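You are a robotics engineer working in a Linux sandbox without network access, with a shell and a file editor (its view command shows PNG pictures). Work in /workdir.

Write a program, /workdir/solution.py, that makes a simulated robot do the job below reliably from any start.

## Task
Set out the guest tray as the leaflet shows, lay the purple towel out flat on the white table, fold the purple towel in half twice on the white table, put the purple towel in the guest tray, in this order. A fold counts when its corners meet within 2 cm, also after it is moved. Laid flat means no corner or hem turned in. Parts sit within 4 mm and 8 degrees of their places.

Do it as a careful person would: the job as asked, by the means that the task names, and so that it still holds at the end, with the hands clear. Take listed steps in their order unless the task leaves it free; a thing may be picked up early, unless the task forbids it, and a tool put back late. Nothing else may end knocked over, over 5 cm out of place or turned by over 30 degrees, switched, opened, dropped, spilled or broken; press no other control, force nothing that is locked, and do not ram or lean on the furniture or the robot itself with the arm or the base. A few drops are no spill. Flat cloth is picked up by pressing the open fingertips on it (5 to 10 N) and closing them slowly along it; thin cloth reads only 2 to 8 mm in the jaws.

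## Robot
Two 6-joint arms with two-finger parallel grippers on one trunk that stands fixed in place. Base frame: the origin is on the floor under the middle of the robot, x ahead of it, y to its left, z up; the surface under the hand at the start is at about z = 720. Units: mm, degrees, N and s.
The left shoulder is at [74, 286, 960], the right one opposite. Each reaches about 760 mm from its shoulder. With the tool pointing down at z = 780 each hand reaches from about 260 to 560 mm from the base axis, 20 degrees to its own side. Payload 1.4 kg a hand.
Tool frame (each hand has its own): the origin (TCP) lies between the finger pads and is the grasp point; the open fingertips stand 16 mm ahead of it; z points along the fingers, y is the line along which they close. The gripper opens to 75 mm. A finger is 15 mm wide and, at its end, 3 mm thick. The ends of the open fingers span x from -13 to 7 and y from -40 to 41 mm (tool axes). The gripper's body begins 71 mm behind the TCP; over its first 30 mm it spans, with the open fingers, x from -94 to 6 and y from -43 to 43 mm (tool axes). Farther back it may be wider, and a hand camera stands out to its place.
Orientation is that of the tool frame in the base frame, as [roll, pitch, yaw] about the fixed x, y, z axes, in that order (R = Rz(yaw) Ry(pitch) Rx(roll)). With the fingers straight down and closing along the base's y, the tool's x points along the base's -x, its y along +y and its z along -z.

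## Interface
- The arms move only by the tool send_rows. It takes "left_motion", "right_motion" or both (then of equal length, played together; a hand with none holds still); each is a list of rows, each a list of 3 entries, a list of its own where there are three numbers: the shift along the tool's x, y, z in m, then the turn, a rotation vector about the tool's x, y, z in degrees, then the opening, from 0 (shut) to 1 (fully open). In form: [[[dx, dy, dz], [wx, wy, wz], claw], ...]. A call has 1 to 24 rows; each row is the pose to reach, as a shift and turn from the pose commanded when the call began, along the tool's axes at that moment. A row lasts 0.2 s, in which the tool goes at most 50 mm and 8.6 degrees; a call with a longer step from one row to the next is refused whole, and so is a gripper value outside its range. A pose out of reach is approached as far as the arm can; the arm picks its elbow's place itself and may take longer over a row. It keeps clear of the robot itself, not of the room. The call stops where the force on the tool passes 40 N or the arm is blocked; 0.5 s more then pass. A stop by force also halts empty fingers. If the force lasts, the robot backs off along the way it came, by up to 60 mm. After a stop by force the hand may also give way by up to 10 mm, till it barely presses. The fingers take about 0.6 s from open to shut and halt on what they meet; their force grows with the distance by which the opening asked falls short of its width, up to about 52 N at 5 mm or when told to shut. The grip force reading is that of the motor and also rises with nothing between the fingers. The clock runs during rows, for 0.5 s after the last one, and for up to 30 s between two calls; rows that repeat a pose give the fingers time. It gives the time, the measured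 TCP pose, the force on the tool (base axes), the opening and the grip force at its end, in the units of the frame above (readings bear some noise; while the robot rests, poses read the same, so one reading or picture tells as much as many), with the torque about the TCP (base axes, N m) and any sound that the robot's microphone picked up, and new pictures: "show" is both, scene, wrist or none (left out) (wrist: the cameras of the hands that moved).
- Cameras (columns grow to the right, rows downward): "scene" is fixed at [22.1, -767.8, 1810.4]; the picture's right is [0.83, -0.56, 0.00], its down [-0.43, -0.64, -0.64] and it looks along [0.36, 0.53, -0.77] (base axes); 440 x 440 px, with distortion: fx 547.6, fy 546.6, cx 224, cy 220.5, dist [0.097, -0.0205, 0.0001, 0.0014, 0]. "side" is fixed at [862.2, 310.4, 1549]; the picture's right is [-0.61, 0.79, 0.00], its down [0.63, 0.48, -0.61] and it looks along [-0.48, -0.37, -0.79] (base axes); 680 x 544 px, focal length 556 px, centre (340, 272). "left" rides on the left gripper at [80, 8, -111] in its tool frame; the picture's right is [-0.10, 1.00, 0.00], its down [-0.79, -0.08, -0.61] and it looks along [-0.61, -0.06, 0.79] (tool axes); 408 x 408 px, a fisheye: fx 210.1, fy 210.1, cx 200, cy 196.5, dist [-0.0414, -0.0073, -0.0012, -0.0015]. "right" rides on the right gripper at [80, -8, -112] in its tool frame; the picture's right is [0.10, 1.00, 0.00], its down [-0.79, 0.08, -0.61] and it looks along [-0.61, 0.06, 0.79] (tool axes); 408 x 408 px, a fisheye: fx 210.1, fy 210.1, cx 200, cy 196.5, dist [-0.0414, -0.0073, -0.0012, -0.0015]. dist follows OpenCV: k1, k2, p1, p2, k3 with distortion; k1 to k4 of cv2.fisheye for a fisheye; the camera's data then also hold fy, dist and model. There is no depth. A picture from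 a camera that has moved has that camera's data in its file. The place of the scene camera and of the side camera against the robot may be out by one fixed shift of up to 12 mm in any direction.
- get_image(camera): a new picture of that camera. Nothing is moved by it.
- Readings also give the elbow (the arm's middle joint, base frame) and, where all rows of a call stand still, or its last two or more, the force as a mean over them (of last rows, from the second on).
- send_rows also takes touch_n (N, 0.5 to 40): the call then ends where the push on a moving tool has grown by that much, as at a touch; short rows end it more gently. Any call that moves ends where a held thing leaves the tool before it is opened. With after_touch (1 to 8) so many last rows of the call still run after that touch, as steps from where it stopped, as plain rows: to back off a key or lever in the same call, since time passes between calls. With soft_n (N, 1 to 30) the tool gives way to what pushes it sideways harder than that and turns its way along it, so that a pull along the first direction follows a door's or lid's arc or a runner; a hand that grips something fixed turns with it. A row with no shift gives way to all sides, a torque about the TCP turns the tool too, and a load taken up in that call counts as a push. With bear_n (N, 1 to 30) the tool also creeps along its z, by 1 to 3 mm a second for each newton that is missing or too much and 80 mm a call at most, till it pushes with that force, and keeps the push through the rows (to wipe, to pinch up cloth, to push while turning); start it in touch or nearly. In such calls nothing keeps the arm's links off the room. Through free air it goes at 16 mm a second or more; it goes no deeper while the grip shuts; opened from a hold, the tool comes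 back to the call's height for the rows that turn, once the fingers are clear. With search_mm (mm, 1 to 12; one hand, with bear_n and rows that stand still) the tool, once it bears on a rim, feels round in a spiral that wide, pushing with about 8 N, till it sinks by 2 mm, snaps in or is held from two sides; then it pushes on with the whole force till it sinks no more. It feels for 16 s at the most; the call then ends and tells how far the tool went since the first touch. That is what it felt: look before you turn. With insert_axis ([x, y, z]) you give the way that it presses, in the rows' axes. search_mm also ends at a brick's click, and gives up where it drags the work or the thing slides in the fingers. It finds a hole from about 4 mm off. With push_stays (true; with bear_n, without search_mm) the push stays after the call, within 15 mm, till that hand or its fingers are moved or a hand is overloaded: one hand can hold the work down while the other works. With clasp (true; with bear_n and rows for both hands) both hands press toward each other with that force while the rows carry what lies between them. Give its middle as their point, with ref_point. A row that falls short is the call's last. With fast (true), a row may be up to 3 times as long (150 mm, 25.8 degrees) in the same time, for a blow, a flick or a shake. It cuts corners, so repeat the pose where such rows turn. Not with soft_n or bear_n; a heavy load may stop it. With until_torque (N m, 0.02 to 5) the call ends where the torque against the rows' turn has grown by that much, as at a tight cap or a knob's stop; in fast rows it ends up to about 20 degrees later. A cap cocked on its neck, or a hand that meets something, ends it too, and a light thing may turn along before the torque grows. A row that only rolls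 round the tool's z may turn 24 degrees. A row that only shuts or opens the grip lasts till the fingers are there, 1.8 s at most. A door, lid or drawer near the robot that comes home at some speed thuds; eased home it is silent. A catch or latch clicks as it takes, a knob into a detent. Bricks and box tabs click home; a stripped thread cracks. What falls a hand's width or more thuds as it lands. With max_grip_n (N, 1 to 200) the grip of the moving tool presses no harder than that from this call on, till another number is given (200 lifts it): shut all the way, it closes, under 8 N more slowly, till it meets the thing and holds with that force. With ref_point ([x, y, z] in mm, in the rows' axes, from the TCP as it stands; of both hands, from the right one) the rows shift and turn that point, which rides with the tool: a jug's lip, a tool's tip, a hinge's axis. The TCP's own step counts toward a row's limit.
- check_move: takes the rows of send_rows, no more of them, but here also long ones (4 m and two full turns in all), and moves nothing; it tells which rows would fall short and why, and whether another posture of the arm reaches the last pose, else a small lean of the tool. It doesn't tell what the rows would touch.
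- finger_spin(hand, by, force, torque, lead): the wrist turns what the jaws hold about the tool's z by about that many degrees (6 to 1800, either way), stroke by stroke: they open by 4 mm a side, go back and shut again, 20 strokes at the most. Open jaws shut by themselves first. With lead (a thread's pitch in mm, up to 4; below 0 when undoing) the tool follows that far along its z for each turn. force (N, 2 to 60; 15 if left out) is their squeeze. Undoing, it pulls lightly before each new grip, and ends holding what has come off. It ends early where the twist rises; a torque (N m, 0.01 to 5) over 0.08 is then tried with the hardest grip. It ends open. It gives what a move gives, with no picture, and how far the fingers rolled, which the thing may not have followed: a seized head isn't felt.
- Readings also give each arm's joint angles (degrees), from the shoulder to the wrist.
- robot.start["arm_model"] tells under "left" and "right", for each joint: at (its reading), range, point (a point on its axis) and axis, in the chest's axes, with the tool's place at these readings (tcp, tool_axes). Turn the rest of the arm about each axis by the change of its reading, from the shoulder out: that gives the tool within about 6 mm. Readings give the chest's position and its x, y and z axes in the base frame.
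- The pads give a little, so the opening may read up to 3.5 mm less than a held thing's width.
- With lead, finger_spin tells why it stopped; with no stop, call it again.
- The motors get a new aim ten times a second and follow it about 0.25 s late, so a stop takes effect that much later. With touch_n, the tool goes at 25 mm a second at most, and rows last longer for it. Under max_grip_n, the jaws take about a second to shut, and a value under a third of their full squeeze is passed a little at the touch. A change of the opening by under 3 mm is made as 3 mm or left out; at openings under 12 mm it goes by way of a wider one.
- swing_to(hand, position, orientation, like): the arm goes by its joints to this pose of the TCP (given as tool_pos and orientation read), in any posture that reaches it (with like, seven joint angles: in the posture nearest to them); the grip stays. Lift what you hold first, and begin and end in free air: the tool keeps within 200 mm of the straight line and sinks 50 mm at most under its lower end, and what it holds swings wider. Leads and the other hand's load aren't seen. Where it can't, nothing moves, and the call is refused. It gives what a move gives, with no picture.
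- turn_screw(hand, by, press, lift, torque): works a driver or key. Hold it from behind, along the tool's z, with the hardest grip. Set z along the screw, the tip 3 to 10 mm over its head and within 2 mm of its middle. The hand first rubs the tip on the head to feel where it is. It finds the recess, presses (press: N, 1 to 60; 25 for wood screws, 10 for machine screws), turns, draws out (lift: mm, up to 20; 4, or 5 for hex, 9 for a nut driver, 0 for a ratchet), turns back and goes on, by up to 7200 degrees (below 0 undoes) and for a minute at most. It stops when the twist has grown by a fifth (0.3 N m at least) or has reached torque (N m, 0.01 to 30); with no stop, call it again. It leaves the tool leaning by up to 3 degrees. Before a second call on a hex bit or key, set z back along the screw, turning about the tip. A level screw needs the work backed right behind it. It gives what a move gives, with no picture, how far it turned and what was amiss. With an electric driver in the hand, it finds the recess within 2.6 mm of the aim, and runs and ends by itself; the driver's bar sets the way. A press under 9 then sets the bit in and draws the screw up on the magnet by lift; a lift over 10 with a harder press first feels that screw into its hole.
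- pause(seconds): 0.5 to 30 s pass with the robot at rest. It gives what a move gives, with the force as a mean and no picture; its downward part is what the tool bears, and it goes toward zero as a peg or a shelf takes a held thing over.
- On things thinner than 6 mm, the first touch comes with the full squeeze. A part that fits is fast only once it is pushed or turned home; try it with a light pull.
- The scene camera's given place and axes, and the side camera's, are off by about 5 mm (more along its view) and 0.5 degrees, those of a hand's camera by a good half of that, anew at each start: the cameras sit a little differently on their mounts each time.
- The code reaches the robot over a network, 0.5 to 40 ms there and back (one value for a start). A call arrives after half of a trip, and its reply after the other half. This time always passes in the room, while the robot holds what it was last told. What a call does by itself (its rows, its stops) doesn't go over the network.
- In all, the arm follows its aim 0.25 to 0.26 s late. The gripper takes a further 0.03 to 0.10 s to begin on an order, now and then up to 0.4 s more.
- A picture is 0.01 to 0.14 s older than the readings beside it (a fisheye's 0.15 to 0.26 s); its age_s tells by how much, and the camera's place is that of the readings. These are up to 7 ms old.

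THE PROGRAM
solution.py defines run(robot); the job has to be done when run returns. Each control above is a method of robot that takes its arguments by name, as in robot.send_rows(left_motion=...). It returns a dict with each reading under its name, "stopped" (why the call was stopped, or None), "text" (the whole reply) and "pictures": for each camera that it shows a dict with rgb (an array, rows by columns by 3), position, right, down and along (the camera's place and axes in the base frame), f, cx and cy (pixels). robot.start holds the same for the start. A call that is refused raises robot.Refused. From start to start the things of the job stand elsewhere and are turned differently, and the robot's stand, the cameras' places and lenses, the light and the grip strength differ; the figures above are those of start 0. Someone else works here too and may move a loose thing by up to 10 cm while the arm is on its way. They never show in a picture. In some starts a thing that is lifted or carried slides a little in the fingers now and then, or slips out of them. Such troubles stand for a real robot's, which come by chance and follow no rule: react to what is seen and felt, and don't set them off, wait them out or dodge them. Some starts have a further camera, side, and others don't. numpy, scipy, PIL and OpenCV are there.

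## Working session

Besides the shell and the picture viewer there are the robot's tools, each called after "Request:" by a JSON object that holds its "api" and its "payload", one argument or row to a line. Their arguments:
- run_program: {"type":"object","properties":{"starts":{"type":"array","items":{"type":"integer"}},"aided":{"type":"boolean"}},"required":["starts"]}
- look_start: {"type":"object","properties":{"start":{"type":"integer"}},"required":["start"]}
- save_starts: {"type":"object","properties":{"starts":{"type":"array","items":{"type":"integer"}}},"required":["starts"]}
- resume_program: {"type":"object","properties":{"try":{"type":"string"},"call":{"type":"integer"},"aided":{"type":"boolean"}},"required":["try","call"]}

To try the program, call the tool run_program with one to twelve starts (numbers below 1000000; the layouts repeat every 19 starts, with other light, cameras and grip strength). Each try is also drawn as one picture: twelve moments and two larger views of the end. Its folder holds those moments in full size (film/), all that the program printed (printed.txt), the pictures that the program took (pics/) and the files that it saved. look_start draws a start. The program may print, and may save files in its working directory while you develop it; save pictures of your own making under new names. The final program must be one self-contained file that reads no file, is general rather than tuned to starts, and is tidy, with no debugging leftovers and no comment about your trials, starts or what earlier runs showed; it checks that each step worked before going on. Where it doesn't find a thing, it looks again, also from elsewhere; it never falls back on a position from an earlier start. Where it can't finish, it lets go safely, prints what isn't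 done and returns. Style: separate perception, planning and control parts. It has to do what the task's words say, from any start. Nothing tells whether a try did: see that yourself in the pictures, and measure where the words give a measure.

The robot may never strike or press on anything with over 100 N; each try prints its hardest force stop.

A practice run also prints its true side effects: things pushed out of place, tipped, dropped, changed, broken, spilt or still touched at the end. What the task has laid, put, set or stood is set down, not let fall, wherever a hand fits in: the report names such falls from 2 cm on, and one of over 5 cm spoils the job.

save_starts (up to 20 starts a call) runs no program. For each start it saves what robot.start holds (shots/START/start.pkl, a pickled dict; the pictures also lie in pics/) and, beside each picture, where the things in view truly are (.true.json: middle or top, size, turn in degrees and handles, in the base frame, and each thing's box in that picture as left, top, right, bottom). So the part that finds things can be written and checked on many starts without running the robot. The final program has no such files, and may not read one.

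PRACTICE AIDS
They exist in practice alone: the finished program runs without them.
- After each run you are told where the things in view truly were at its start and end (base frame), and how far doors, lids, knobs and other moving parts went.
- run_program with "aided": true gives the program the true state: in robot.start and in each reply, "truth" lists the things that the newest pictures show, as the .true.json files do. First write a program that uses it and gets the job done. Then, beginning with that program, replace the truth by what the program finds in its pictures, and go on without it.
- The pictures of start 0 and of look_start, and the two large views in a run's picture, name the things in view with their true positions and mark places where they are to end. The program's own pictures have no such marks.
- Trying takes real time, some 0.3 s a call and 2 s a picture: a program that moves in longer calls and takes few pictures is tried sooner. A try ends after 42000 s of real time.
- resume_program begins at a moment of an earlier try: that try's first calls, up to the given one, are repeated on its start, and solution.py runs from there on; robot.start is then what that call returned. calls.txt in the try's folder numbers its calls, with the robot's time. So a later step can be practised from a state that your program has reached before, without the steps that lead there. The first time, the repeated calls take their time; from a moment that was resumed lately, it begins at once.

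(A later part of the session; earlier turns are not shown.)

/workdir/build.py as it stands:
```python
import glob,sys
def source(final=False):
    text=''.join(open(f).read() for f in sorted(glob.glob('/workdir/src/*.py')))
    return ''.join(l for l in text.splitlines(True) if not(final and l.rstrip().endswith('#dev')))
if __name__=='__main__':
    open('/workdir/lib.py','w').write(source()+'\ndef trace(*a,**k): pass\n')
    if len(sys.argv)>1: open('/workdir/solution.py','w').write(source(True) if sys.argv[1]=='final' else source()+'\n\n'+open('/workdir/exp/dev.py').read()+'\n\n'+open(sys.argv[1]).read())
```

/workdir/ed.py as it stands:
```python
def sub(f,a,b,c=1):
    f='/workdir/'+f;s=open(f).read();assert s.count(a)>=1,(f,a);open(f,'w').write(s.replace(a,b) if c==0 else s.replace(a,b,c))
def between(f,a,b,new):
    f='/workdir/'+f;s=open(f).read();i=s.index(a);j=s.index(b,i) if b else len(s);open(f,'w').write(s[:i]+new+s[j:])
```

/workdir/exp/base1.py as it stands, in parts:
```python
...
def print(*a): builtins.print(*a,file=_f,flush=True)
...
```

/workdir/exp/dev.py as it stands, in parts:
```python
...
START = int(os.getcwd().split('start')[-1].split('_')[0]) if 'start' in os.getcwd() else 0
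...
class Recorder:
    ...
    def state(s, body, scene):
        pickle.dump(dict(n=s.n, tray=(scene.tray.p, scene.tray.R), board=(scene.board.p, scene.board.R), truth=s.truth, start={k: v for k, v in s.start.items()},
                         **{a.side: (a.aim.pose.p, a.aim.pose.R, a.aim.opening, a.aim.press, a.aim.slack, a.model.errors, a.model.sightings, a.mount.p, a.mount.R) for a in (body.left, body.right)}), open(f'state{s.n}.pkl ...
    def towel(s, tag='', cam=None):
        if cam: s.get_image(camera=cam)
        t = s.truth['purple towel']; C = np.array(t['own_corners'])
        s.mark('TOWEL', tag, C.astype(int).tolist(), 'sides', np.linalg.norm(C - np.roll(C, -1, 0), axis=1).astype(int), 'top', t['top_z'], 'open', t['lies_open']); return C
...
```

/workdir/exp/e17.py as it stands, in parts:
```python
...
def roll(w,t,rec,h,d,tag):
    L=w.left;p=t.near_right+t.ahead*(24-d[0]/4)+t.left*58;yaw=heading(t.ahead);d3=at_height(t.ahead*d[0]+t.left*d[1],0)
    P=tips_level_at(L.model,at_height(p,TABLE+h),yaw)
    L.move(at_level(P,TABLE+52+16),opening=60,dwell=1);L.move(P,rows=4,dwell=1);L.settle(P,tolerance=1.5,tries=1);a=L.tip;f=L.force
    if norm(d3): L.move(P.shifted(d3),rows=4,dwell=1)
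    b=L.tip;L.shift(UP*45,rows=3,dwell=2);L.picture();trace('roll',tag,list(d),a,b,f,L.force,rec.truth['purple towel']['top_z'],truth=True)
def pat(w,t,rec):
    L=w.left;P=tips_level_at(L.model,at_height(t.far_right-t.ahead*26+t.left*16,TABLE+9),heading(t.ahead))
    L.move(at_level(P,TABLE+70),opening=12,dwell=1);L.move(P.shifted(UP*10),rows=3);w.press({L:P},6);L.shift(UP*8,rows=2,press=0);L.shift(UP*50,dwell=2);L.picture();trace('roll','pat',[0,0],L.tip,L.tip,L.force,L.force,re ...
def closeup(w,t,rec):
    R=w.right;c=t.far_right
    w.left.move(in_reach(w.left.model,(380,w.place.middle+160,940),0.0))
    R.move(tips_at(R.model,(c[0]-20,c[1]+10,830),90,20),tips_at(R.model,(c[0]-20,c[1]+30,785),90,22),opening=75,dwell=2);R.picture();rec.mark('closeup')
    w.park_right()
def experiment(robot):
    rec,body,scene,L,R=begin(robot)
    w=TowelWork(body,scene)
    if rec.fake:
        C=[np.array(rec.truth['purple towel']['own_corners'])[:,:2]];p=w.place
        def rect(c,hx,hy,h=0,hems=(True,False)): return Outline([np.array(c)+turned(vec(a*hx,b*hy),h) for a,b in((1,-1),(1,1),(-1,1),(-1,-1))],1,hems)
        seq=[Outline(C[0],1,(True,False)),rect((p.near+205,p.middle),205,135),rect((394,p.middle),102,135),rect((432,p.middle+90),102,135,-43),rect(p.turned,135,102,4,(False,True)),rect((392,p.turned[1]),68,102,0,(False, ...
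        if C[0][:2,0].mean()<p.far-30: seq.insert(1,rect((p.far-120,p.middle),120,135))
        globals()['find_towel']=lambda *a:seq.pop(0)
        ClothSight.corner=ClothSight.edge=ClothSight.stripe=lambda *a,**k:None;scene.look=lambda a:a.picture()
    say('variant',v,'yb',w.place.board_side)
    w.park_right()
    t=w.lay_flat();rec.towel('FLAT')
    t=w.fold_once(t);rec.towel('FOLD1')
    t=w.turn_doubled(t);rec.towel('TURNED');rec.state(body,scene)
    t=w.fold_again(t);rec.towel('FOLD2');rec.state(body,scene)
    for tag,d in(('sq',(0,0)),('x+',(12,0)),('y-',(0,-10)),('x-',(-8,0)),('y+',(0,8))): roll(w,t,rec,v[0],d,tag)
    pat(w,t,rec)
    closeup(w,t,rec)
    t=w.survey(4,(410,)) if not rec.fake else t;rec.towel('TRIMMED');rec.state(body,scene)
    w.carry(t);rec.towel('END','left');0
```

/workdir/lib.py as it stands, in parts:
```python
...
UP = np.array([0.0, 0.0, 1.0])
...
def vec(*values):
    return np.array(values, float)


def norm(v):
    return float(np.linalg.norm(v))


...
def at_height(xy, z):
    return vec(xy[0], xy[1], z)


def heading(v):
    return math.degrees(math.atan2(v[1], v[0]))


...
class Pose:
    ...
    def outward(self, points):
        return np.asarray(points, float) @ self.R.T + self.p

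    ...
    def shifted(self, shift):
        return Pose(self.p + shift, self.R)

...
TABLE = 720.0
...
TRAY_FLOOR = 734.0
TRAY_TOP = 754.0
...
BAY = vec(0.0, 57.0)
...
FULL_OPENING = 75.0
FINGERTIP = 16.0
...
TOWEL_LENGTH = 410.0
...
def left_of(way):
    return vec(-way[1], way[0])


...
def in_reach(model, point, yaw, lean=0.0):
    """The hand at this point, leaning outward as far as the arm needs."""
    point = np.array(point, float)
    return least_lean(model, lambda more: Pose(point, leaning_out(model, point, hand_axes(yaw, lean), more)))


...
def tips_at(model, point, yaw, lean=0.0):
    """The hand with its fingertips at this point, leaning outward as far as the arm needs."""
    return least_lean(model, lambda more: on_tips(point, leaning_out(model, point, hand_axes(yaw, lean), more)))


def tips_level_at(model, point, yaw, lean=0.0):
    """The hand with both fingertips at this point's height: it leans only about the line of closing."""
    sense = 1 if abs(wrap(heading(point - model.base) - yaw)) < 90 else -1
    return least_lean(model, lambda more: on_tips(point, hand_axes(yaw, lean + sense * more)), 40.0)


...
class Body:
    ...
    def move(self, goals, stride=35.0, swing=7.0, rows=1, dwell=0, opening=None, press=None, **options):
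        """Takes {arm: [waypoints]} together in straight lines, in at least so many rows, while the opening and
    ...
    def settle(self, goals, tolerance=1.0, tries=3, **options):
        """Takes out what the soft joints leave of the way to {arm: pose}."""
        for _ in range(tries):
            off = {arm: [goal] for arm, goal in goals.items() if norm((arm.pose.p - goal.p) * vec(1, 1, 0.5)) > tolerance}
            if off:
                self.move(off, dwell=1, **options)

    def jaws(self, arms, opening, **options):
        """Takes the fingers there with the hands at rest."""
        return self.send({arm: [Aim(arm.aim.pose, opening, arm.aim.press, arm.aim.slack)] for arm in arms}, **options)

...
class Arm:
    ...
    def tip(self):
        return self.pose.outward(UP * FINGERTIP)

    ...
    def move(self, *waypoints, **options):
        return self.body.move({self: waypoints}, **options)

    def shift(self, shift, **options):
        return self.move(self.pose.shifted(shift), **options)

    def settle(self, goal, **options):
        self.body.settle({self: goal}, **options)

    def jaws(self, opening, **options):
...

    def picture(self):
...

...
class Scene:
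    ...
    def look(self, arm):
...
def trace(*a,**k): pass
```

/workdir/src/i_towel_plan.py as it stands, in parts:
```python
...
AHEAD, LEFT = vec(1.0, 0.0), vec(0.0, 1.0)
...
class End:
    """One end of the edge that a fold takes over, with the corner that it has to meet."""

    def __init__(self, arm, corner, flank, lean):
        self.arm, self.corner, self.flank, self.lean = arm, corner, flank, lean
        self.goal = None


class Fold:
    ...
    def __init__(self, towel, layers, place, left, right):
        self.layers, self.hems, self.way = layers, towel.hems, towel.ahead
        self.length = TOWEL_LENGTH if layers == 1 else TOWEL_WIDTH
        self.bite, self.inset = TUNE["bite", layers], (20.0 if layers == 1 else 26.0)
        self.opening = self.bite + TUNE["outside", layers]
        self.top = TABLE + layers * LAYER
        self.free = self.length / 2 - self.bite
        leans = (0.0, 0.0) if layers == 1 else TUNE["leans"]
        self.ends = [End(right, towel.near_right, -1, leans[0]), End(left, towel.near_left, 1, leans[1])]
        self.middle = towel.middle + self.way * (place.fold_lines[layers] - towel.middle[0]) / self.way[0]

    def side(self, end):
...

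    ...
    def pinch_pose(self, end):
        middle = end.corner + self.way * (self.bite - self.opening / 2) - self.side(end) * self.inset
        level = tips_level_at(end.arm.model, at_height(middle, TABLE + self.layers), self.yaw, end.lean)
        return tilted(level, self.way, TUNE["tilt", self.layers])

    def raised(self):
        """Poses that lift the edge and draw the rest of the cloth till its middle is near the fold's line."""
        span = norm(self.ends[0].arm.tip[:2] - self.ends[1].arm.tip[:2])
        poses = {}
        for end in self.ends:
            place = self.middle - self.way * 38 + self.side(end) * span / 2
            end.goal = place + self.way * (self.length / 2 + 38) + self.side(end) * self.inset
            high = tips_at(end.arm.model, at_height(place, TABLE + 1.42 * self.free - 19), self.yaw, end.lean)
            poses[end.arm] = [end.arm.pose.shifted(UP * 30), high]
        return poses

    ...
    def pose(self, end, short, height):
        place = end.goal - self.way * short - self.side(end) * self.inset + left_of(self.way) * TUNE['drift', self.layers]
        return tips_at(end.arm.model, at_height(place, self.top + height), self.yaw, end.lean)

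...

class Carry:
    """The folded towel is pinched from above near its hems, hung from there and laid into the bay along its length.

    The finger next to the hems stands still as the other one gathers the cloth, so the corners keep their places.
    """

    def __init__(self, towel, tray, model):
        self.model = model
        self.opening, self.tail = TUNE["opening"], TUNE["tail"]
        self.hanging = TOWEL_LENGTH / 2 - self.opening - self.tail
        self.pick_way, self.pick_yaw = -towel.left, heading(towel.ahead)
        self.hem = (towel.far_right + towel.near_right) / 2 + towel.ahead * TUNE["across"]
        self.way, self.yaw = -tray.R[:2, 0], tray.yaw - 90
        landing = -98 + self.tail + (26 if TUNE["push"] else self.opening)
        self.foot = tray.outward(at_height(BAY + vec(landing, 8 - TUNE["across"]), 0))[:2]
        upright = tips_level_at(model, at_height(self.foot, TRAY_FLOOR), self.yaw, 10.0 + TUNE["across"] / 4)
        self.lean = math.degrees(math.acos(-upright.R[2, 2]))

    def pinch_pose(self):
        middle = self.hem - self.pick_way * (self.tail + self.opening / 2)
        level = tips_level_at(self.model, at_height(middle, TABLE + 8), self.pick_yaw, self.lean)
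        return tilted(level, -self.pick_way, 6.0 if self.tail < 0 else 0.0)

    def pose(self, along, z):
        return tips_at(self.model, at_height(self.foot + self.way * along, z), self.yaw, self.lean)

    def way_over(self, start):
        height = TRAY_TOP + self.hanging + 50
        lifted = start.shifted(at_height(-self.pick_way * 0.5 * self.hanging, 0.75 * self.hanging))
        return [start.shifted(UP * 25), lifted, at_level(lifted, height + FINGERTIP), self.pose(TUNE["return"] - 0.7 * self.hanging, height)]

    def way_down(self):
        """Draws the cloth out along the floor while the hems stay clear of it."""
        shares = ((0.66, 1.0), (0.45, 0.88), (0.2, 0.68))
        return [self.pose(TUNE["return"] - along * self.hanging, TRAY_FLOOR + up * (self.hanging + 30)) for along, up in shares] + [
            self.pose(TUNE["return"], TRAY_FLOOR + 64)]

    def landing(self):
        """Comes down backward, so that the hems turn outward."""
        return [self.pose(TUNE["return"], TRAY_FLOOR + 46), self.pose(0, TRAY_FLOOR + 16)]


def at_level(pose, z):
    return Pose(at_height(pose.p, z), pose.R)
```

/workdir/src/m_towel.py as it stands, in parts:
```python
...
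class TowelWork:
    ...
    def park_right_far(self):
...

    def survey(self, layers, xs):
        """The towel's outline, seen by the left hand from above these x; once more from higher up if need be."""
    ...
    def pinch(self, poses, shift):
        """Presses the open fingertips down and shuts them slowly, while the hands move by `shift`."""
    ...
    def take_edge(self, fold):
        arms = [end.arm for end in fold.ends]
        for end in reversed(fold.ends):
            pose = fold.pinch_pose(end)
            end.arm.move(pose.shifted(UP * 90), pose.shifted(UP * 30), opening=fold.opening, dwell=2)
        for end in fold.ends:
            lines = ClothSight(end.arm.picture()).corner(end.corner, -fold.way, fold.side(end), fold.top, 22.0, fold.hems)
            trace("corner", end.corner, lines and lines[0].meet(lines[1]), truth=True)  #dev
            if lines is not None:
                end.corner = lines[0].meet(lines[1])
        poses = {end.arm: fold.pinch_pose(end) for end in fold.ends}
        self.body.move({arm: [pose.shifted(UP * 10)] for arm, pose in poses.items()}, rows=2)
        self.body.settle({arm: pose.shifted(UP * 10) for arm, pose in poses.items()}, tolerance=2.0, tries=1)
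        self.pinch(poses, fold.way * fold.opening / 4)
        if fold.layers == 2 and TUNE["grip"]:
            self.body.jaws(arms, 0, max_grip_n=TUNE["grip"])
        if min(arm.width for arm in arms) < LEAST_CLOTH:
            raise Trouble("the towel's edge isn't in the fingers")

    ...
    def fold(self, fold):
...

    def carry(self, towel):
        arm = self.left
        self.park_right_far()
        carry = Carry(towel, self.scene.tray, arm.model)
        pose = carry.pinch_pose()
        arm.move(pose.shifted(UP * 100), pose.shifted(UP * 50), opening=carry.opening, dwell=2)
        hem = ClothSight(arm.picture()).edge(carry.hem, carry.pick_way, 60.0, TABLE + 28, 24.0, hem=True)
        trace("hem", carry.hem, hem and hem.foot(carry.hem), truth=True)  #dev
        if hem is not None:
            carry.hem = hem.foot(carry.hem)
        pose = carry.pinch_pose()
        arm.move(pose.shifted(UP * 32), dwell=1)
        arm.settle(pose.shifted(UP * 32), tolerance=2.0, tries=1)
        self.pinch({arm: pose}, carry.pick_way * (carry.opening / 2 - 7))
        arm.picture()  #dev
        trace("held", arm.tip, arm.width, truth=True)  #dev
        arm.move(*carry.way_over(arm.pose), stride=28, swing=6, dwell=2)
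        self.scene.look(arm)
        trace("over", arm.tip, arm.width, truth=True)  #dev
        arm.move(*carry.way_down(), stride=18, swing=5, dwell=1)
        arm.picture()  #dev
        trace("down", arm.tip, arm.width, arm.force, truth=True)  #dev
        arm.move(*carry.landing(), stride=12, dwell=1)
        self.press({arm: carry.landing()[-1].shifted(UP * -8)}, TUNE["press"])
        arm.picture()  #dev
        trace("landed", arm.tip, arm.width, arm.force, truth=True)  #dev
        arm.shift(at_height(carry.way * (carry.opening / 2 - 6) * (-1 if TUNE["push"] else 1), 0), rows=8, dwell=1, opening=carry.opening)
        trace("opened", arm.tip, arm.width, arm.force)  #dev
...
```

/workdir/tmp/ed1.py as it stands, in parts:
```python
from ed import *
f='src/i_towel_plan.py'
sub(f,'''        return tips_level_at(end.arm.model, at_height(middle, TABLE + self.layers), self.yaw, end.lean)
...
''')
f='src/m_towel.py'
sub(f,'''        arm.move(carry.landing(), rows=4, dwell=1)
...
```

```bash
cd /workdir && python - <<'E'
from ed import *
f='src/i_towel_plan.py'
sub(f,'''    def __init__(self, arm, corner, flank, lean):
        self.arm, self.corner, self.flank, self.lean = arm, corner, flank, lean
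''','''    def __init__(self, arm, corner, flank, lean, inset, drift):
        self.arm, self.corner, self.flank, self.lean, self.inset, self.drift = arm, corner, flank, lean, inset, drift
''')
sub(f,'''self.bite, self.inset = TUNE["bite", layers], (20.0 if layers == 1 else 26.0)''','''self.bite = TUNE["bite", layers]''')
sub(f,'''        leans = (0.0, 0.0) if layers == 1 else TUNE["leans"]
        self.ends = [End(right, towel.near_right, -1, leans[0]), End(left, towel.near_left, 1, leans[1])]
''','''        self.ends = [End(right, towel.near_right, -1, *TUNE["right", layers]), End(left, towel.near_left, 1, *TUNE["left", layers])]
''')
sub(f,'''- self.side(end) * self.inset
        level''','''- self.side(end) * end.inset
        level''')
sub(f,'''span = norm(self.ends[0].arm.tip[:2] - self.ends[1].arm.tip[:2])''','''span = norm(self.ends[0].arm.tip[:2] - self.ends[1].arm.tip[:2]) + sum(end.inset for end in self.ends)''')
sub(f,'''self.side(end) * span / 2''','''self.side(end) * (span / 2 - end.inset)''')
sub(f,'''(self.length / 2 + 38) + self.side(end) * self.inset''','''(self.length / 2 + 38) + self.side(end) * end.inset''')
sub(f,'''- self.side(end) * self.inset + left_of(self.way) * TUNE['drift', self.layers]''','''- self.side(end) * end.inset + left_of(self.way) * end.drift''')
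between(f,'class Carry:','def at_level','''class Carry:
    """The folded towel is pinched from above near its closed end, hung from there, and laid into the bay hems first."""

    def __init__(self, towel, tray, model):
        self.model = model
        self.opening, length = FULL_OPENING, TOWEL_LENGTH / 2
        self.hanging = length - self.opening - TUNE["tail"]
        self.pick_way, self.pick_yaw = towel.left, heading(towel.ahead)
        self.grip = (towel.far_left + towel.near_left) / 2 - towel.left * (TUNE["tail"] + self.opening / 2) + towel.ahead * TUNE["across"]
        self.way, self.yaw = tray.R[:2, 0], tray.yaw - 90
        self.foot = tray.outward(at_height(BAY + vec(-length / 2 - 6, 4 - TUNE["across"]), 0))[:2]
        farthest = tips_at(model, at_height(self.foot + self.way * (self.hanging + self.opening / 2), TRAY_FLOOR), self.yaw)
        self.lean = 0.8 * math.degrees(math.acos(-farthest.R[2, 2]))

    def pinch_pose(self):
        return tips_level_at(self.model, at_height(self.grip, TABLE + 8), self.pick_yaw, self.lean)

    def pose(self, along, z):
        return tips_at(self.model, at_height(self.foot + self.way * along, z), self.yaw, self.lean)

    def way_over(self, start):
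        height = TRAY_TOP + self.hanging + 64
        lifted = start.shifted(at_height(-self.pick_way * 0.6 * self.hanging, 0.7 * self.hanging))
        return [start.shifted(UP * 25), lifted, at_level(lifted, height + FINGERTIP), self.pose(0, height)]

    def way_down(self):
        """The hems touch the floor first and are drawn on a little, so that all layers lie straight."""
        shares = ((0.03, 1.0), (0.35, 0.86), (0.7, 0.58), (0.95, 0.3))
        return [self.pose(along * self.hanging, TRAY_FLOOR + up * (self.hanging + 36)) for along, up in shares] + [
            self.pose(self.hanging + TUNE["drag"], TRAY_FLOOR + 16)]


''')
f='src/m_towel.py'
s=open(f).read();i=s.index('    def carry(')
s=s[:i]+'''    def carry(self, towel):
        arm = self.left
        self.park_right_far()
        carry = Carry(towel, self.scene.tray, arm.model)
        pose = carry.pinch_pose()
        arm.move(pose.shifted(UP * 100), pose.shifted(UP * 34), opening=carry.opening, dwell=1)
        arm.settle(pose.shifted(UP * 34), tolerance=2.0, tries=1)
        self.pinch({arm: pose}, vec(0, 0))
        arm.picture()  #dev
        trace("held", arm.tip, arm.width, truth=True)  #dev
        arm.move(*carry.way_over(arm.pose), stride=28, swing=6, dwell=2)
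        self.scene.look(arm)
        trace("over", arm.tip, arm.width, truth=True)  #dev
        arm.move(*carry.way_down(), stride=18, swing=5, dwell=1)
        arm.picture()  #dev
        trace("down", arm.tip, arm.width, arm.force, truth=True)  #dev
        arm.shift(at_height(carry.way * (carry.opening / 2 - 8), 0), rows=8, dwell=1, opening=carry.opening)
        trace("opened", arm.tip, arm.width, arm.force)  #dev
        arm.move(arm.pose.shifted(UP * 50), in_reach(arm.model, at_height(carry.foot + carry.way * 60 + LEFT * 20, 900), carry.yaw), dwell=2)
'''
s=s.replace('''        if fold.layers == 2 and TUNE["grip"]:
            self.body.jaws(arms, 0, max_grip_n=TUNE["grip"])
''','').replace('''        if fold.layers == 2 and TUNE["grip"]:
            self.body.jaws([self.left, self.right], 44, max_grip_n=200)
''','')
open(f,'w').write(s)
e=open('exp/e17.py').read()
body=e[e.index('def closeup'):]
body=body.replace("""    for tag,d in(('sq',(0,0)),('x+',(12,0)),('y-',(0,-10)),('x-',(-8,0)),('y+',(0,8))): roll(w,t,rec,v[0],d,tag)
    pat(w,t,rec)
""","").replace("""    t=w.survey(4,(410,)) if not rec.fake else t;rec.towel('TRIMMED');rec.state(body,scene)
""","")
open('exp/e18.py','w').write('''#        a1 q a2 across drag
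TABLEV={2:(10,0,14,0,8),3:(10,12,40,20,20),7:(10,24,55,-15,8),9:(20,12,55,0,20),16:(20,24,14,20,8),0:(20,0,40,-15,20),
 5:(35,24,40,0,8),15:(35,0,55,20,20),1:(35,12,14,-15,20),12:(50,0,40,20,8),17:(50,12,55,0,8),18:(50,24,26,0,20)}
v=TABLEV.get(START%19,TABLEV[2]);big=v[2]>45
TUNE={("on",1):14,("on",2):12,("low",1):14,("low",2):14,"sweep":(22,15),('bite',1):30,('bite',2):44,('outside',1):18,('outside',2):18,'tail':8,'across':v[3],'drag':v[4],('stripe',1):7,('stripe',-1):0,
 ('right',1):(0,v[0],17),('left',1):(0,20,17-v[1]),('right',2):(30 if big else 25,v[2],-8),('left',2):(-24 if big else -20,20 if v[2]>30 else 26,-8),
 ('back',1,1):0,('back',1,-1):0,('back',2,-1):12,('back',2,1):4,('tip',-1):58,('tip',1):52,('tilt',1):0,('tilt',2):5}
'''+body)
E
cat > t42.py <<'E'
import sys,re,glob,numpy as np
def f(D): return str(np.round(D).astype(int).tolist()).replace(' ','').replace('],[','|').replace('[[','[').replace(']]',']')
rows=[]
for fn in glob.glob(f'runs/{sys.argv[1]}_start*/out.txt'):
    o=[];W=[]
    for l in open(fn):
        if l.startswith('variant'): o+=[l[8:].split('yb')[0].replace(' ',''),fn.split('start')[1][:-8].rjust(2)]
        if 'CRASH' in l: o.append(l[-90:].strip())
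        if ' pinched ' in l: W.append('/'.join(re.findall(r'\] (\S+) \|',l)))
        m=re.search(r'TOWEL (\w+) (\[\[.*?\]\])',l)
        if not m: continue
        C=np.array(eval(m[2]),float);top=re.search(r'top (\d+)',l)[1]
        if m[1] in('FOLD1','TURNED'):
            v=(C[1]-C[0])[:2];v/=np.linalg.norm(v);M=np.array([[v[1],-v[0],0],[v[0],v[1],0],[0,0,1]]).T
            o.append(m[1][0]+f(np.array([C[2]-C[1],C[3]-C[0]])@M)+top)
        if m[1] in('FOLD2','END','AGAIN','FIXED'):
            D=C-C[1]
            if m[1]=='FOLD2': D=np.c_[-D[:,1],D[:,0],D[:,2]]
            else: D=np.c_[-D[:,0],-D[:,1],D[:,2]]
            H=np.linalg.norm(D[:,None,:2]-D[None,:,:2],axis=2)
            o.append(m[1][0]+f(D[[2,3,0]])+f'={H.max():.0f}')
    rows.append(' '.join(o+['w']+W))
print('(u hemward, v outward, z)');print(*sorted(rows),sep='\n')
E
python build.py exp/e18.py && python dry.py 3 15 9 7 2>&1 | tail -12; python t42.py 020
```

```text
#102 t=151 w=3 short left loop None stripe None tip 52 28 745 w 4.0
   LIMIT 152 right [ 51.  70.  42.  37.  69. -39.] [423. 193. 787.]
#107 t=161 w=3 survey [[460,158],[460,362],[324,362],[324,158]] [136,136] [204,204] TRUE [[498,149,727],[612,396,723],[398,512,725],[316,268,723]] 0.54
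#107 t=161 w=3 TOWEL FOLD2 [[498, 149, 727], [612, 396, 723], [398, 512, 725], [316, 268, 723]] sides [272 243 257 217] top 763.0 open 0.54
#110 t=165 w=3 closeup
#115 t=177 w=3 pressed [363,316,714] [0,0,0] |
#118 t=181 w=4 pinched [369,316,694] [0,0,0] 4.0 |
#120 t=182 w=4 held [378,316,711] 4.0 TRUE [[498,149,727],[612,396,723],[398,512,725],[316,268,723]] 0.54
#123 t=189 w=4 over [247,14,940] 4.0 TRUE [[498,149,727],[612,396,723],[398,512,725],[316,268,723]] 0.54
#125 t=192 w=4 down [378,14,750] 4.0 [0,0,0] TRUE [[498,149,727],[612,396,723],[398,512,725],[316,268,723]] 0.54
#126 t=195 w=4 opened [407,15,750] 75.0 [0,0,0]
#128 t=197 w=4 TOWEL END [[498, 149, 727], [612, 396, 723], [398, 512, 725], [316, 268, 723]] sides [272 243 257 217] top 763.0 open 0.54
(u hemward, v outward, z)
(14,0,66,-8,10,25,0)  2 F[-4,13,3|-4,10,13]740 T[-4,13,3|-3,10,14]739 F[-4,11,3|-11,8,11|-11,-9,27]=21 E[-3,15,4|-27,31,15|-33,23,31]=41 w 4.1/2.9 7.0/8.2 12.8
(14,10,66,0,25,25,1)  9 F[5,9,5|2,10,17]742 T[4,9,4|4,11,16]741 F[4,10,5|-1,10,12|-10,0,25]=17 E[-6,20,3|1,25,22|6,19,20]=25 w 7.8/2.7 7.6/8.6 9.9
(17,0,66,-8,25,15,0)  5 F[3,6,5|4,12,15]740 T[3,7,5|4,12,15]740 F[5,6,5|-6,1,13|-14,-17,25]=30 E[54,64,0|40,74,5|36,63,13]=84 w 3.8/2.9 7.0/7.2 11.0
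(17,10,75,-8,25,15,0) 12 F[2,9,6|3,12,13]738 T[2,10,6|4,12,13]738 F[4,9,5|-8,5,13|-15,-7,28]=25 E[36,28,-1|37,26,20|39,17,28]=46 w 7.1/2.8 8.1/6.0 13.6
(20,0,66,0,38,25,0)  1 F[-7,16,8|-7,13,14]740 T[-6,15,6|-7,8,14]740 F[-5,9,5|-12,14,11|-2,-11,22]=27 E[-19,11,7|-8,20,22|14,2,9]=34 w 7.4/3.7 5.9/9.6 14.8
(20,0,75,-8,25,25,1)  3 F[3,14,4|0,15,16]741 T[4,13,4|1,14,15]740 F[4,13,4|2,3,11|-3,-8,20]=22 E[-20,17,10|-22,10,15|-23,7,20]=26 w 4.0/6.5 8.1/5.3 15.8
(20,10,75,0,10,25,1) 16 F[-8,19,3|4,16,15]741 T[-7,19,4|4,16,14]740 F[-7,18,4|-3,11,10|-15,6,18]=19 E[-1,43,6|2,41,12|-5,36,26]=43 w 4.3/2.9 7.7/6.5 15.1
(20,10,75,0,25,25,0) 18 F[-5,10,4|-2,12,15]740 T[-4,11,4|-3,11,15]740 F[-4,10,3|-11,5,11|-19,-23,26]=36 E[11,27,-6|17,29,-3|23,10,13]=34 w 4.2/3.2 5.8/9.3 14.4
(23,0,75,0,38,25,1) 15 F[3,13,4|2,13,17]743 T[3,12,4|3,13,15]740 F[2,11,5|-5,13,12|-20,-6,20]=28 E[6,7,5|5,8,11|-10,-11,18]=24 w 7.8/4.3 6.6/10.5 13.2
(23,10,66,-8,38,15,1) 17 F[7,6,4|-1,11,13]739 T[7,8,4|0,11,13]738 F[8,3,5|-11,-9,13|-32,-27,24]=50 E[70,29,0|78,11,6|85,-20,21]=87 w 6.3/2.7 4.1/8.5 7.2
(26,0,75,-8,38,25,0)  7 F[-3,12,3|-3,12,15]740 T[-4,12,3|-5,10,15]741 F[-3,12,3|-5,-7,12|-28,-20,19]=41 E[-7,18,0|22,3,4|24,-15,21]=45 w 5.9/2.7 7.0/6.6 9.4
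(26,10,75,-8,10,25,1)  0 F[-3,10,6|-1,7,15]741 T[-3,11,7|-2,7,16]741 F[-2,10,6|-10,12,12|-10,-13,26]=25 E[-17,31,5|-32,37,19|-29,22,29]=49 w 4.1/2.9 8.7/9.3 12.2
```

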